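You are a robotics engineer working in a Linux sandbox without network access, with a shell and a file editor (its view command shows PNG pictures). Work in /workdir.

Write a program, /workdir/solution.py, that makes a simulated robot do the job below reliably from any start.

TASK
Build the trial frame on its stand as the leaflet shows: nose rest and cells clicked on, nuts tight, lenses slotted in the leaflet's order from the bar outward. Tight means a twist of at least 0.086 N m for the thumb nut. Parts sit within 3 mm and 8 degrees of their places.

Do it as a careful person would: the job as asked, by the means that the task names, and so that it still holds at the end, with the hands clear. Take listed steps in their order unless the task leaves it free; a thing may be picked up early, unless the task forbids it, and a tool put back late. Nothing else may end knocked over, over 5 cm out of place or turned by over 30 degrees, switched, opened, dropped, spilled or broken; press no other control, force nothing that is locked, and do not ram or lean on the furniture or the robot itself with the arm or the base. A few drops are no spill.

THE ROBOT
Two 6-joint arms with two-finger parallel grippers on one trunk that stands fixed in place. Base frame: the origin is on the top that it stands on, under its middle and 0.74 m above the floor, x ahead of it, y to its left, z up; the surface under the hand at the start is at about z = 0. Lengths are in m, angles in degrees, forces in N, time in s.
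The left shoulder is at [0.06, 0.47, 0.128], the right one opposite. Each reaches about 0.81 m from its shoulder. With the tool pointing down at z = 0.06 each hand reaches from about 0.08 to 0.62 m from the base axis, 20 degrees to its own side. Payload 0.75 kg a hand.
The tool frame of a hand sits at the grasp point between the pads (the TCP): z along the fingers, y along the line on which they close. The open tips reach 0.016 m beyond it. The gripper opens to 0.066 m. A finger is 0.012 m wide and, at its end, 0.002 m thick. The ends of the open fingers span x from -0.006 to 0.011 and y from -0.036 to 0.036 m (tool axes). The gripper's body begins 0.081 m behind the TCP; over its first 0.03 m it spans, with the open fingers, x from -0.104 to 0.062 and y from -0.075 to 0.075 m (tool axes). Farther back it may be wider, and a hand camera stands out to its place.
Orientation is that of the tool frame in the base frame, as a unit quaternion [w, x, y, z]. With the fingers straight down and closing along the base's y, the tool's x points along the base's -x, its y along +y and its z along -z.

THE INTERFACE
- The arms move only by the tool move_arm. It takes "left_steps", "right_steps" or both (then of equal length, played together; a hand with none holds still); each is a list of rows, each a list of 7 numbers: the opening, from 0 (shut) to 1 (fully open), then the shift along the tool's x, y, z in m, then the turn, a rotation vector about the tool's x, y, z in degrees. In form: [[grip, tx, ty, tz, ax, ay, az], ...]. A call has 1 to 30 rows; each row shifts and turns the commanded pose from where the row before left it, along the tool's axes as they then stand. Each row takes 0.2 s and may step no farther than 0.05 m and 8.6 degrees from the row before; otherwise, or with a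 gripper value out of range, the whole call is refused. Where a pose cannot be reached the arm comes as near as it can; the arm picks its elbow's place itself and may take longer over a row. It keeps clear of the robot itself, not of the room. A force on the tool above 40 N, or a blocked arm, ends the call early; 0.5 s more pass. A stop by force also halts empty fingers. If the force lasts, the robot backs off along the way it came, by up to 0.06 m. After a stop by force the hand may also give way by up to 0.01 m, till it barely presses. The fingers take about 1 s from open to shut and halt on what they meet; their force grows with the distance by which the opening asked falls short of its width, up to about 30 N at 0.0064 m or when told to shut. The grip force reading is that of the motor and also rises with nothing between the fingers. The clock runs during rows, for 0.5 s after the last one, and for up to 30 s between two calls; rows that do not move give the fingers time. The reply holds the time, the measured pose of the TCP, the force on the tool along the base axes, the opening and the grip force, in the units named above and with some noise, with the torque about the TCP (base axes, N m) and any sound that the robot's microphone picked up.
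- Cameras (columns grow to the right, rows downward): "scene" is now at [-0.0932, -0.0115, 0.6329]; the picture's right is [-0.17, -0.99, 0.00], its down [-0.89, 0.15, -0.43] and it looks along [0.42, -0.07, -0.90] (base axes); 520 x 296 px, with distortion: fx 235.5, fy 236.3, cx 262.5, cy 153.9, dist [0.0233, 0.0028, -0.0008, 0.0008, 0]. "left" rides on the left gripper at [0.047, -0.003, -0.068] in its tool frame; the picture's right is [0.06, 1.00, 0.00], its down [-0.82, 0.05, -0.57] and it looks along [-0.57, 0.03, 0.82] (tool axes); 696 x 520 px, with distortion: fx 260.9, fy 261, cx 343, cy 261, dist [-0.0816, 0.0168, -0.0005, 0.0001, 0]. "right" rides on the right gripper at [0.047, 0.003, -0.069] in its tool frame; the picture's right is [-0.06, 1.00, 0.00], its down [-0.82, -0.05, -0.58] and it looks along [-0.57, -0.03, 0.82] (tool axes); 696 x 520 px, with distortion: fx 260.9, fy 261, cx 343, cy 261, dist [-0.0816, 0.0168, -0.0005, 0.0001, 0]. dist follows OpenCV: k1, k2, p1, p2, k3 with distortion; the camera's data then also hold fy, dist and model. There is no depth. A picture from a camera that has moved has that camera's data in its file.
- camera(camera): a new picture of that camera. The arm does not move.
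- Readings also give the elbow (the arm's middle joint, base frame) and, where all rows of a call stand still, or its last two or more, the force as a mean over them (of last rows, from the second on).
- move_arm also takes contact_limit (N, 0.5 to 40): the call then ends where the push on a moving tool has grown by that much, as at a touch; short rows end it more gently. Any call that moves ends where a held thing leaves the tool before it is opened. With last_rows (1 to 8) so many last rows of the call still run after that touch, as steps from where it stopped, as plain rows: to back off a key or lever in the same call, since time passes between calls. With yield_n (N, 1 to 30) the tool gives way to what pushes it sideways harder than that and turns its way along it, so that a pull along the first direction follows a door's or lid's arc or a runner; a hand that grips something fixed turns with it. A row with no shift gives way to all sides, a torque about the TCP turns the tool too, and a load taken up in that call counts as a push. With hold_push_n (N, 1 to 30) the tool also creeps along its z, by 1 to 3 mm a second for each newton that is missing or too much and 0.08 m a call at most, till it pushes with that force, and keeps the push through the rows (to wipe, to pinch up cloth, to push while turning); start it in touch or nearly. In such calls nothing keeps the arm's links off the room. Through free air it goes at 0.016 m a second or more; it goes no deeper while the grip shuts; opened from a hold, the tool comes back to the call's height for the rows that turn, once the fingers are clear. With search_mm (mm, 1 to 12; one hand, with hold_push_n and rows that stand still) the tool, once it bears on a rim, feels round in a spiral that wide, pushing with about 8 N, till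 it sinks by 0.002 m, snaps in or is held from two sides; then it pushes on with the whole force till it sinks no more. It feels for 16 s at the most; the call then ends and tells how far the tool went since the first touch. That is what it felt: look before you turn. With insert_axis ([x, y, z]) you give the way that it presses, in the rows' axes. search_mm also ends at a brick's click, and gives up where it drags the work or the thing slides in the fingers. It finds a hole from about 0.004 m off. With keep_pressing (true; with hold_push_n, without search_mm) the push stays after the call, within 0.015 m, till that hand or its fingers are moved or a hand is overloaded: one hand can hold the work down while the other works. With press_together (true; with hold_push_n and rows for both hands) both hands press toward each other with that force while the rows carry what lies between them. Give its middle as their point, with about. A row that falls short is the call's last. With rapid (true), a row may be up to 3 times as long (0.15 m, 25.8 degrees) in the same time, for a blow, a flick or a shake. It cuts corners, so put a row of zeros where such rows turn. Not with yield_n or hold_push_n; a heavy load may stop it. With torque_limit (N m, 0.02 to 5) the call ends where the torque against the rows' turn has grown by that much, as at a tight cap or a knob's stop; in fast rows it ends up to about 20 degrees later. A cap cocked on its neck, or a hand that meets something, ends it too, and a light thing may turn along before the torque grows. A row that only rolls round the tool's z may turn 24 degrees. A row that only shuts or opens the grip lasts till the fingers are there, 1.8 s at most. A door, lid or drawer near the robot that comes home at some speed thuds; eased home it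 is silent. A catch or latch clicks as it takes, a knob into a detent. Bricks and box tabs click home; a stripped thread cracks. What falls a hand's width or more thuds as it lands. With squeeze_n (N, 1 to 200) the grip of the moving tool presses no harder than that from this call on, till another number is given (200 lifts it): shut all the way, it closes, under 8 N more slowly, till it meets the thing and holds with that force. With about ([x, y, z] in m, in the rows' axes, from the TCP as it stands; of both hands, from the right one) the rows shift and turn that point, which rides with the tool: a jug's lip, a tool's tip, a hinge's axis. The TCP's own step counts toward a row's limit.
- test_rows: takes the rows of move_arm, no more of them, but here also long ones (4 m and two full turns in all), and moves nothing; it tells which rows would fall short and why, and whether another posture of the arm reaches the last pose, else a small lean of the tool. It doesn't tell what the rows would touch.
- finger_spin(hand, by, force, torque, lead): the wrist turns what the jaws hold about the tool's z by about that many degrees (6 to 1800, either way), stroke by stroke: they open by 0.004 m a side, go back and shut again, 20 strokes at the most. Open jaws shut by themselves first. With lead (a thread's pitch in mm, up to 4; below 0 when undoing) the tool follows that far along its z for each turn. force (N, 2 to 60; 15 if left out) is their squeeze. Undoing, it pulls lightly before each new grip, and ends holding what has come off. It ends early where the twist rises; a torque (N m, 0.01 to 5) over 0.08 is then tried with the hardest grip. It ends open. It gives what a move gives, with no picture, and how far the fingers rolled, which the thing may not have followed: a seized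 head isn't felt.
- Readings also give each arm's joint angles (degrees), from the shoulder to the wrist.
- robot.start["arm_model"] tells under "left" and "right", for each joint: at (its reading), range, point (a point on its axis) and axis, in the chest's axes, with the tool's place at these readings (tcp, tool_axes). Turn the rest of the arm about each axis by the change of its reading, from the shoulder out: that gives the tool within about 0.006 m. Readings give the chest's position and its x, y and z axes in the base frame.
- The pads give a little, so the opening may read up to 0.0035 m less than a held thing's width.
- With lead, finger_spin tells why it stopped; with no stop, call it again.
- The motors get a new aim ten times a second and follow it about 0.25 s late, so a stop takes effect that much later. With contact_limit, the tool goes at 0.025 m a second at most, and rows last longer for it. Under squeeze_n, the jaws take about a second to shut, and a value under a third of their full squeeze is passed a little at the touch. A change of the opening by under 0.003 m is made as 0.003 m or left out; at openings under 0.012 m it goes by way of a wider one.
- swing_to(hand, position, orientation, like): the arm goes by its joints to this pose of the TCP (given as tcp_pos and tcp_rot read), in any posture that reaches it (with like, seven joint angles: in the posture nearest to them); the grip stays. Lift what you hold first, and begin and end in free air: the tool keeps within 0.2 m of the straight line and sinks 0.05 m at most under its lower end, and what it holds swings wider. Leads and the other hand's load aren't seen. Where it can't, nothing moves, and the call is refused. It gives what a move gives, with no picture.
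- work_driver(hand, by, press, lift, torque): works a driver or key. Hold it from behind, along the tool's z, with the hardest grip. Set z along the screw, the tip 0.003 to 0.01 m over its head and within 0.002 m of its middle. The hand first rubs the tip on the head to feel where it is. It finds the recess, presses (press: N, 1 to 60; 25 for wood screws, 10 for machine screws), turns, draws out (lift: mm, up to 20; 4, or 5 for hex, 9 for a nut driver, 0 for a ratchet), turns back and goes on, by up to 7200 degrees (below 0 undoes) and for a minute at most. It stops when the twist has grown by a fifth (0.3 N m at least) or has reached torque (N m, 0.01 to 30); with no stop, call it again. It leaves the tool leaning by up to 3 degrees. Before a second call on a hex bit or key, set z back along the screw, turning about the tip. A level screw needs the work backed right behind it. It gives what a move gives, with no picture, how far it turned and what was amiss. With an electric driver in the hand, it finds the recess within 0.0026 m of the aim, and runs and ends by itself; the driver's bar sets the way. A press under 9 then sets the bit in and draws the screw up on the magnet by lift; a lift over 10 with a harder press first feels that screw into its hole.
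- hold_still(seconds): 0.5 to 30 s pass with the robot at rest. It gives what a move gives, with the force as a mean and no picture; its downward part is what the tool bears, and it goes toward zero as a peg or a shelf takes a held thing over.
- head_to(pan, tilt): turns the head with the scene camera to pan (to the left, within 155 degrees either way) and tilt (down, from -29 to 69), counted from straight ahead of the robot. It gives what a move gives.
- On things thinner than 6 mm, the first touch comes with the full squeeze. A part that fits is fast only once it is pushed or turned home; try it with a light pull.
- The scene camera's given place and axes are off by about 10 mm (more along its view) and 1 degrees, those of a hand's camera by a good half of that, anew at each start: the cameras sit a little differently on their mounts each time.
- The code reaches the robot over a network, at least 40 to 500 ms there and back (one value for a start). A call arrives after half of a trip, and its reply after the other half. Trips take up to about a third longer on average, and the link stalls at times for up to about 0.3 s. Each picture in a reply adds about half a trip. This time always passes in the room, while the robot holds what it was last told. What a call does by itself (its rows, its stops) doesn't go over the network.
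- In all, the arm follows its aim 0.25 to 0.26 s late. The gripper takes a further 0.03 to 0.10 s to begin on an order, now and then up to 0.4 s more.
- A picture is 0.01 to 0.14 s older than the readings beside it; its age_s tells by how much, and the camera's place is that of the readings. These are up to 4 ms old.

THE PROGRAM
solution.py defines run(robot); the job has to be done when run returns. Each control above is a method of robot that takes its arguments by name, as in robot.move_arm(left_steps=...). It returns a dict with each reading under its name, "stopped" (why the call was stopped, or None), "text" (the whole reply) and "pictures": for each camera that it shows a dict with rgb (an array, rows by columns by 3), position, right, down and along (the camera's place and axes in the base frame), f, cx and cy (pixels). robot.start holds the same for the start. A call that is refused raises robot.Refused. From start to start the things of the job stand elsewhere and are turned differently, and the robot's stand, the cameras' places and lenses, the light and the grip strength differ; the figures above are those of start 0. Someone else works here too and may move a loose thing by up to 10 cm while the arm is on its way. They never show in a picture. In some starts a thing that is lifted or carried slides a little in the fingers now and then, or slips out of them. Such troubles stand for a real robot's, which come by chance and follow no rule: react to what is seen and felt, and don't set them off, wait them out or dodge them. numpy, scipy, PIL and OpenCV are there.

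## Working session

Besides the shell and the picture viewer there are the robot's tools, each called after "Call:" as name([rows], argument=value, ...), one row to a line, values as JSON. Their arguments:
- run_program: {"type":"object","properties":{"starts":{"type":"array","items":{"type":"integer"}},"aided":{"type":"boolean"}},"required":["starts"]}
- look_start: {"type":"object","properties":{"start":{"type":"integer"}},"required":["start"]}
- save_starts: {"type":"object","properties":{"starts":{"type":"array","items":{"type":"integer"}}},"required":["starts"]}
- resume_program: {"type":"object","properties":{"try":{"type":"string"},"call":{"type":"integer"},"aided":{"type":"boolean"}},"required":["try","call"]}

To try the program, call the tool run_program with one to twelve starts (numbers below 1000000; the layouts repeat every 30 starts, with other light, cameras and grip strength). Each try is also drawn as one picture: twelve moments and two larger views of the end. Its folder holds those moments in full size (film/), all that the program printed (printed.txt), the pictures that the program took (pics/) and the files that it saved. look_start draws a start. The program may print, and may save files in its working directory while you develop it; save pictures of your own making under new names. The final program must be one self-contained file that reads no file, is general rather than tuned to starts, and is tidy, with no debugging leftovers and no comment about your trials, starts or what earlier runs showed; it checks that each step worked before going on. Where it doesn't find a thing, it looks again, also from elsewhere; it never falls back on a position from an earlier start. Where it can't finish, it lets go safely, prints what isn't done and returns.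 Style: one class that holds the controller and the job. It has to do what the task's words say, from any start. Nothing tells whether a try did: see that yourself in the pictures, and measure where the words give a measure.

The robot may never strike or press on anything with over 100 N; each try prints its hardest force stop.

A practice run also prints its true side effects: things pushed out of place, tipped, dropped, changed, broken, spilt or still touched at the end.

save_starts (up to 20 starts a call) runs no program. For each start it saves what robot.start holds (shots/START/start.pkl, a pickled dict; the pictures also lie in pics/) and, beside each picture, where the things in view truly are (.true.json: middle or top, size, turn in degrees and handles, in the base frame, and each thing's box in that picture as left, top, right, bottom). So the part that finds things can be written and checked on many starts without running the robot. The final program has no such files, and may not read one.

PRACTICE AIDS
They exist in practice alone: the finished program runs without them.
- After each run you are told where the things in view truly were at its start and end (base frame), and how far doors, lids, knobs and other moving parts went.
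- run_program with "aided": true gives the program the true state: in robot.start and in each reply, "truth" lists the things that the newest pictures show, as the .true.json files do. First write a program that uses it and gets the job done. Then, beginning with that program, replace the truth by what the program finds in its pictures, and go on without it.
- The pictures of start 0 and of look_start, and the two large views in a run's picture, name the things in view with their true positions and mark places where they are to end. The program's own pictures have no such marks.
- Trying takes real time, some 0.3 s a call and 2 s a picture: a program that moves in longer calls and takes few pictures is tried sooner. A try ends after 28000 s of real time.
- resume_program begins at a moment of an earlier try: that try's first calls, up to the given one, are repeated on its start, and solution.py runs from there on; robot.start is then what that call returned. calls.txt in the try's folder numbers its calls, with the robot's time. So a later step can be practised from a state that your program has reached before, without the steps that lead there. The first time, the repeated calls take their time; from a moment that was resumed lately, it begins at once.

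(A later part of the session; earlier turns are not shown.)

```bash
cd /workdir && cmp solution.py old/solution_run40.py && echo same && wc solution.py && ls src
```

```text
same
  2661  17450 137295 solution.py
a_geom.py
b_models.py
c_vision.py
d_arms.py
e_things.py
f_control.py
g_look.py
h_travel.py
i_find.py
j_plan.py
k_hands.py
l_job.py
m_run.py
```

```bash
cd /workdir && sed -n 1,420p solution.py
```

```text
"""Builds a trial frame on its stand with two arms.

Shapes of the stand, the boards and the parts are fitted to the edges in the hand cameras' pictures, and one
filter keeps their poses together with the errors of the arms and the cameras. Part by part, in the leaflet's
order, a hold is planned, the part is fitted, and the result is checked by sight, sound or feel.
"""
import contextlib
import functools
import heapq
import itertools
import math
from types import SimpleNamespace

import cv2
import numpy as np
from scipy.spatial import ConvexHull
from scipy.spatial.transform import Rotation


class Node(SimpleNamespace):
    """A record that equals only itself: an arm, a camera, a thing or a grasp."""
    __eq__, __ne__, __hash__ = object.__eq__, object.__ne__, object.__hash__


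# ---------------------------------------------------------------------------
# Rigid motions. Lengths are in millimetres and angles in degrees throughout.
# ---------------------------------------------------------------------------

EX, EY, EZ = np.eye(3)
RAD = math.pi / 180


def unit(v):
    v = np.asarray(v, float)
    return v / np.maximum(np.linalg.norm(v, axis=-1, keepdims=True), 1e-12)


def rot(v):
    """Rotation matrix of a rotation vector."""
    return cv2.Rodrigues(np.asarray(v, float) * RAD)[0]


def rotvec(matrix):
    return Rotation.from_matrix(matrix[:3, :3]).as_rotvec(degrees=True)


def pose(p=(0, 0, 0), turn=(0, 0, 0)):
    """4 x 4 pose from a position and a rotation vector or matrix."""
    out = np.eye(4)
    out[:3, :3] = rot(turn) if np.ndim(turn) == 1 else turn
    out[:3, 3] = p
    return out


def inv(a):
    return pose(-a[:3, :3].T @ a[:3, 3], a[:3, :3].T)


def carry(a, points):
    return np.asarray(points, float) @ a[:3, :3].T + a[:3, 3]


def twist(a):
    """Shift and rotation vector of a pose, as six numbers."""
    return np.r_[a[:3, 3], rotvec(a)]


def nudge(a, step):
    """A pose shifted and turned about its own origin, along the outer axes."""
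    return pose(a[:3, 3] + step[:3], rot(step[3:]) @ a[:3, :3])


def stepped(a, step):
    """A pose shifted and turned along its own axes."""
    return a @ pose(step[:3], step[3:])


def gap(a, b):
    """The step that nudges pose b onto pose a."""
    return np.r_[a[:3, 3] - b[:3, 3], rotvec(a[:3, :3] @ b[:3, :3].T)]


def adjoint(a):
    """Carries a small motion (shift, turn) from the frame a into the frame that a is given in."""
    out = np.zeros((6, 6))
    out[:3, :3] = out[3:, 3:] = a[:3, :3]
    x, y, z = a[:3, 3] * RAD
    out[:3, 3:] = np.array([[0, -z, y], [z, 0, -x], [-y, x, 0]]) @ a[:3, :3]
    return out


def scatter(frame, spread):
    """Covariance of small motions that have these spreads along and about the axes of a frame."""
    moves = adjoint(frame) * spread
    return moves @ moves.T


def lifted(a, dz):
    return pose((0, 0, dz)) @ a


def yaw_of(a):
    return math.degrees(math.atan2(a[1, 0], a[0, 0]))


def angle_between(a, b):
    return math.degrees(math.acos(np.clip(unit(a) @ unit(b), -1, 1)))


def wrap(angle):
    return (angle + 180) % 360 - 180


# ---------------------------------------------------------------------------
# Shapes: unions of convex solids, with sample points along their edges.
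# ---------------------------------------------------------------------------

MATERIALS = ['steel', 'teal', 'wood', 'dark', 'orange', 'brass', 'pale',
             'red', 'blue', 'yellow', 'green', 'white', 'black']


def box(x, y, z):
    return np.array(list(itertools.product(x, y, z)), float)


def prism(outline, span, axis=2):
    """Convex outline drawn out along an axis; the outline keeps the other axes' order."""
    return np.vstack([np.insert(np.asarray(outline, float), axis, s, axis=1) for s in span])


def circle(radius, centre=(0, 0), count=24):
    a = np.arange(count) * 2 * math.pi / count
    return np.c_[np.cos(a), np.sin(a)] * radius + centre


def ring(inner, outer, span, axis=2, centre=(0, 0), count=24):
    """A ring made of wedges; they meet in the middles of its outer faces."""
    corners = circle(outer, centre, count)
    a, b = ((c + np.roll(c, 1, 0)) / 2 for c in (circle(inner, centre, count), corners))
    return [prism([a[i - 1], a[i], b[i], corners[i - 1], b[i - 1]], span, axis) for i in range(count)]


def plate(half_x, half_y, radius, height):
    corners = box((radius - half_x, half_x - radius), (radius - half_y, half_y - radius), (0,))
    return prism(np.vstack([circle(radius, c[:2], 16) for c in corners]), (0, height))


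def mirrored(solids, axis=0):
    flip = np.ones(3)
    flip[axis] = -1
    return list(solids) + [s * flip for s in solids]


def make_shape(parts):
    """A rigid thing made of convex solids, given as {material: [corner points, ...]}."""
    solids = [s for group in parts.values() for s in group]
    hulls = [ConvexHull(s) for s in solids]
    faces = [np.unique(h.equations.round(6) + 0.0, axis=0) for h in hulls]
    planes = np.zeros((len(faces), max(map(len, faces)), 4))
    planes[:, :, 3] = -1e6
    for k, f in enumerate(faces):
        planes[k, :len(f)] = f
    corners = np.vstack(solids)
    middle = (corners.min(0) + corners.max(0)) / 2
    shape = SimpleNamespace(
        solids=solids, planes=planes, middle=middle, radius=np.linalg.norm(corners - middle, axis=1).max(),
        low=np.array([s.min(0) for s in solids]), high=np.array([s.max(0) for s in solids]),
        hull=corners[ConvexHull(corners).vertices])
    sample_edges(shape, hulls, [m for m, group in parts.items() for _ in group])
    shape.cloud = shape.point[np.unique((shape.point / 1.5).round(), axis=0, return_index=True)[1]]
    return shape


def sample_edges(shape, hulls, materials, spacing=0.8):
    """Give a shape points along its open edges, each with its tangent and its two faces' normals."""
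    rows = []
    for hull, material in zip(hulls, materials):
        for f, (corners, others) in enumerate(zip(hull.simplices, hull.neighbors)):
            for k, g in enumerate(others):
                n1, n2 = hull.equations[f, :3], hull.equations[g, :3]
                if g < f or n1 @ n2 > 0.9999:
                    continue
                a, b = hull.points[np.delete(corners, k)]
                length = np.linalg.norm(b - a)
                count = max(1, round(length / spacing))
                same = np.r_[(b - a) / length, n1, n2, length / count, MATERIALS.index(material)]
                rows.append(np.c_[a + np.outer(np.arange(count) + 0.5, b - a) / count, np.tile(same, (count, 1))])
    point, tangent, n1, n2, rest = np.hsplit(np.vstack(rows), (3, 6, 9, 12))
    cosine = np.sum(n1 * n2, 1, keepdims=True)
    # Directions that lead away from the edge along each of its two faces.
    t1, t2 = unit(n1 * cosine - n2), unit(n2 * cosine - n1)
    open1 = depth_in(shape, point + 0.03 * n1 + 0.15 * t1) <= 0
    open2 = depth_in(shape, point + 0.03 * n2 + 0.15 * t2) <= 0
    crease = (depth_in(shape, point + 0.1 * (n1 + n2)) > 0) & (open1 ^ open2)
    keep = (open1 & open2) | crease
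    n1 = np.where((crease & open2)[:, None], n2, n1)
    n2 = np.where(crease[:, None], n1, n2)
    shape.point, shape.tangent, shape.n1, shape.n2 = point[keep], tangent[keep], n1[keep], n2[keep]
    shape.inward, shape.smooth = unit(t1 + t2)[keep], (~crease & (cosine[:, 0] > 0.9))[keep]
    shape.length, shape.material = rest[keep, 0], rest[keep, 1].astype(int)
    shape.rank = np.arange(keep.sum()) * 0.6180339887 % 1


def depth_in(shape, points, reach=0.0):
    """How far each point is inside a shape (negative outside, down to -reach)."""
    out = np.full(len(points), -reach - 1e-6)
    near = np.flatnonzero(np.all((points > shape.low.min(0) - reach) & (points < shape.high.max(0) + reach), 1))
    p = points[near, None]
    i, k = np.nonzero(np.all((p > shape.low - reach) & (p < shape.high + reach), 2))
    planes = shape.planes[k]
    inside = -(np.einsum('nfk,nk->nf', planes[:, :, :3], points[near[i]]) + planes[:, :, 3]).max(1)
    np.maximum.at(out, near[i], inside)
    return out


def hidden_by(shape, eye, points):
    """Which of the points a shape hides from the eye."""
    hidden = np.zeros(len(points), bool)
    far = np.linalg.norm(points - eye, axis=1)
    ray = (points - eye) / far[:, None]
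    centre = (shape.low + shape.high) / 2 - eye
    radius = np.linalg.norm(shape.high - shape.low, axis=1) / 2
    along = ray @ centre.T
    i, k = np.nonzero((np.sum(centre ** 2, 1) - along ** 2 < radius ** 2) & (along - radius < far[:, None]))
    slope = np.einsum('nfk,nk->nf', shape.planes[k, :, :3], ray[i])
    slope[np.abs(slope) < 1e-9] = 1e-9
    cross = -(shape.planes @ np.r_[eye, 1] + 0.05)[k] / slope
    enter = np.where(slope < 0, cross, 0).max(1)
    leave = np.where(slope > 0, cross, np.inf).min(1)
    hidden[i[(enter < leave) & (enter < far[i] - 0.3)]] = True
    return hidden


def lengthwise(shape):
    """The axis along which a shape is longest."""
    return np.eye(3)[np.ptp(shape.hull, axis=0).argmax()]


def resting_pose(shape, up):
    """The pose of a shape that lies on the level z = 0 with one of its directions up, over the origin."""
    axis = np.cross(up, EZ)
    turn = rot((unit(axis) if axis.any() else EX) * angle_between(up, EZ))
    lowest = ((shape.hull - shape.middle) @ turn.T)[:, 2].min()
    return pose((0, 0, -lowest), turn) @ pose(-shape.middle)


# ---------------------------------------------------------------------------
# The things of the job. In each, x runs along the bar, z is up and the front
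# is toward -y, as they stand in the finished frame.
# ---------------------------------------------------------------------------

PLATE_TOP = 8


def moved(solids, by):
    return [s + np.array(by, float) for s in solids]


def wall(span, foot, top, heights, axis=0):
    """A wall drawn out along an axis that narrows from its foot to its top."""
    low, knee, high = heights
    return prism([(foot[0], low), (foot[1], low), (foot[1], knee), (top[1], high),
                  (top[0], high), (foot[0], knee)], span, axis)


def stand_solids():
    side = wall((60.3, 78.3), (5.5, 8.4), (6.6, 8.4), (64, 70, 72))
    front = [box((60.3, 81.6), (-8.4, 8.4), (8, 64)), *mirrored([side], 1),
             wall((-8.4, 8.4), (78.7, 81.6), (79.7, 81.6), (64, 70, 72), 1)]
    rear = [box((-7.8, 7.8), (-4.9, 4.9), (8, 76.3)),
            *mirrored([wall((-4.9, 4.9), (5.2, 7.8), (6.1, 7.8), (76.3, 80.5, 82.3), 1)])]
    return {'teal': [plate(91.7, 79.7, 9.8, 8)]
            + mirrored(moved(front, (0, -30, 0)) + moved(rear, (70, 50, 0)))}


def parts_board_solids():
    posts = [box((48.2, 61.8), (y - 4.7, y + 4.7), (8, 70)) for y in (12, 78)]
    posts.append(box((60.2, 71.8), (-76.7, -67.3), (8, 54.3)))
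    posts += [prism(circle(1.7, (2, y), 8), (8, 12)) for y in (-75, -35)]
    rest = [box((-7.9, 7.9), (75.1, 84.9), (8, 42)), *mirrored([box((5.6, 7.9), (75.1, 84.9), (42, 48))]),
            prism(circle(5.9), (8, 43)), prism(circle(1.7, count=8), (43, 46.5))]
    return {'wood': [plate(99.8, 99.8, 7.7, 8)],
            'steel': posts + moved(rest, (-42, -65, 0)) + moved(rest, (-80, -65, 0))}


def lens_board_solids():
    holder = mirrored([box((-21.5, 21.5), (2.7, 4.9), (8, 24.2))], 1)
    holder += mirrored([box((20.3, 21.5), (-2.7, 2.7), (8, 24.2))])
    rest = [box((-4.8, 4.8), (-8.4, 8.4), (8, 20)), *mirrored([box((-4.8, 4.8), (6, 8.4), (20, 24))], 1)]
    holders = [s for x in (-62, 0, 62) for y in (-8, -68) for s in moved(holder, (x, y, 0))]
    return {'wood': [plate(99.8, 99.8, 7.7, 8)], 'steel': holders + mirrored(moved(rest, (55, 62, 0)))}


def bar_solids():
    stud = np.vstack([prism(circle(1.9, (70, 0), 16), (0, 8.8)), prism(circle(0.6, (70, 0), 16), (11,))])
    ribs = [box((x - 0.4, x + 0.4), (-4.8, 4.8), (0, 2.2)) for x in (7.9, 21.8, 42)]
    return {'dark': [box((-77.8, 77.8), (-4.9, 4.9), (-11.8, 0))], 'steel': mirrored([stud] + ribs)}


def clip_solids(half):
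    return [box((-half, half), (-8.35, 8.35), (0, 4)), *mirrored([box((-half, half), (5.5, 8.35), (-11, 0))], 1)]


def cell_solids():
    jaw = [box((19.9, 22.9), (-31.3, -9), (-45, -33.1))]
    floor = [box((-8.2, 8.2), (-31.3, -9), (-58, -55.2))]
    for y in (-8.9, -15.9, -22.9, -29.9):
        jaw.append(wall((15.5, 19.9), (y - 1.4, y + 1.4), (y - 0.2, y + 0.2), (-45, -33.5, -31.2)))
        floor.append(wall((-6.6, 6.6), (y - 1.4, y + 1.4), (y - 0.2, y + 0.2), (-55.2, -53, -50.5)))
    hoop = ring(17, 23.3, (-9, -5.7), 1, (0, -35.7)) + [box((-7.8, 7.8), (-9, -5.7), (-14.5, -9))]
    return {'steel': clip_solids(7.8) + hoop + mirrored(jaw) + floor}


def nose_rest_solids():
    pad = carry(pose((5.85, 0, -33.3), (0, -30, 0)), box((-1.3, 1.3), (6.3, 19.6), (-7.6, 7.6)))
    return {'orange': clip_solids(5.9) + [prism(circle(5.15), (4, 11.8))],
            'steel': [box((-2.9, 2.9), (6, 9.3), (-27, -8.6))], 'pale': mirrored([pad])}


def side_arm_solids():
    hook = carry(pose((0, 115.3, -9), (-46.5, 0, 0)), box((-2.85, 2.85), (-23, 23), (-3.8, 3.8)))
    return {'steel': ring(2.8, 6.5, (0, 3), count=16) + [box((-2.4, 2.4), (5, 23.5), (0, 3))],
            'dark': [box((-4.4, 4.4), (22.6, 99), (0.2, 9.6)), hook]}


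def nut_solids():
    return {'brass': ring(2.35, 7.8, (3, 12)) + ring(2.35, 5.5, (0, 3))}


def lens_solids(colour):
    return {colour: ring(13.6, 18.85, (-1.35, 1.35), 1, count=32) + [box((-6.7, 6.7), (-1.35, 1.35), (17, 40.6))]}


def finger_solids():
    """The finger on the +y side of a shut hand, in the tool's frame."""
    def piece(*outline):
        return np.array([(x, y, z) for x, z in outline for y in (
            0.111 * (16 - z) - 0.33, np.interp(z, (-42, -35.5, 16), (25.5, 21.7, 1.7)))])

    bulge = [(19.43 + 7.75 * math.cos(a * RAD), -49.63 + 7.75 * math.sin(a * RAD))
             for a in (45, 25, 5, -15, -35, -55, -72)]
    front, back = [(8.23, 16), (11.93, -1), (19.42, -35.5)], [(-1.47, 16), (-7.97, -1), (-21.1, -35.5)]
    hole = [(2.07, -1), (8.58, -35.5), (9.89, -42.4), (18.86, -51.9), (20.2, -52.6), (17.63, -54.7),
            (-18.45, -54.7), (-11.1, -35.5)]
    neck, heel, toe = (18.9, -38), (-19.5, -58.1), (18.85, -58.1)
    return [piece(*front[:2], *back[:2]), piece(*front[1:], *hole[:2]), piece(front[2], neck, *hole[1:3]),
            piece(neck, *bulge[:4], *hole[2:4]), piece(*bulge[3:], toe, *hole[3:5]), piece(toe, *hole[4:6]),
            piece(toe, heel, *hole[5:7]), piece(*back[1:], hole[0], hole[7]),
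            piece(back[2], (-26.1, -48.6), (-26.9, -52), (-26.7, -54.6), heel, *hole[6:]),
            box((-19.5, 18.85), (7.9, 25.5), (-70.15, -58.1))]


# ---------------------------------------------------------------------------
# Pictures, and the fitting of shapes to the edges seen in them.
# ---------------------------------------------------------------------------

# Direction of each paint in the plane of log colour ratios, the leeway of that
# direction, and the least and most strength of the colour.
PAINTS = {'teal': (161, 14, 0.22, 9), 'wood': (9, 14, 0.16, 0.85), 'orange': (-7, 12, 0.6, 9),
          'brass': (17, 9, 0.72, 9), 'red': (-25, 16, 0.35, 9), 'blue': (186, 13, 0.3, 9),
          'yellow': (16, 9, 0.72, 9), 'green': (110, 38, 0.17, 9)}


def ramp(x, low, high):
    return np.clip((x - low) / (high - low), 0, 1)


def colour_ratios(image):
    r, g, b = np.moveaxis(np.log(image + 8), -1, 0)
    return r - b, g - (r + b) / 2


def grey_level(rgb):
    """The colour that the grey bench top has in a picture."""
    pixels = cv2.resize(np.float32(rgb), None, fx=0.25, fy=0.25, interpolation=cv2.INTER_AREA).reshape(-1, 3)
    warm, green = colour_ratios(pixels)
    lit, middle = pixels.mean(1) > 60, (0.0, 0.04)
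    for reach in (0.25, 0.15, 0.08):
        near = lit & (np.hypot(warm - middle[0], green - middle[1]) < reach)
        if near.sum() < 50:
            return np.full(3, 140.0)
        middle = np.median(warm[near]), np.median(green[near])
    return np.median(pixels[near], 0)


def make_view(picture, white):
    """A picture of a hand camera, with the maps that the fitting needs."""
    raw = cv2.GaussianBlur(np.float32(picture['rgb']), (0, 0), 0.6)
    image = raw * np.float32(130 / white)
    grey = image.mean(2, keepdims=True)
    vivid = grey + 1.6 * (image - grey)
    warm, green = colour_ratios(image)
    return SimpleNamespace(
        focal=np.array([picture['f'], picture.get('fy', picture['f'])]),
        centre=np.array([picture['cx'], picture['cy']]), dist=np.array(picture.get('dist', np.zeros(5)), float),
        size=np.array(image.shape[1::-1]), grey=grey[..., 0], paints={}, pose=np.eye(4),
        slope_x=cv2.Scharr(vivid, -1, 1, 0, scale=1 / 32), slope_y=cv2.Scharr(vivid, -1, 0, 1, scale=1 / 32),
        hue=np.degrees(np.arctan2(green, warm)), strength=np.hypot(warm, green),
        glare=ramp(raw[..., 0], 238, 250) * ramp(raw[..., 1], 205, 230), clear=np.ones(raw.shape[:2], np.float32))


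def paint(view, name):
    """For each pixel, how well it agrees with a material (0 to 1)."""
    if name not in view.paints:
        if name in PAINTS:
            hue, leeway, least, most = PAINTS[name]
            leeway = leeway + 20 * ramp(view.grey, 24, 10)
            out = (ramp(np.abs(wrap(view.hue - hue)), 1.5 * leeway, 0.7 * leeway)
                   * ramp(view.strength, 0.6 * least, 1.2 * least) * ramp(view.strength, 1.2 * most, 0.9 * most))
        elif name in ('dark', 'black'):
            out = ramp(view.grey, 105, 65) * ramp(view.strength, 0.6, 0.35)
        elif name in ('pale', 'white'):
            out = ramp(view.grey, 50, 90) * ramp(view.strength, 0.42, 0.25)
        else:
            out = ramp(view.strength, 0.7, 0.3)
        view.paints[name] = np.float32(np.maximum(out, 0.8 * view.glare) if name in ('brass', 'steel') else out)
    return view.paints[name]


def project(view, points):
```

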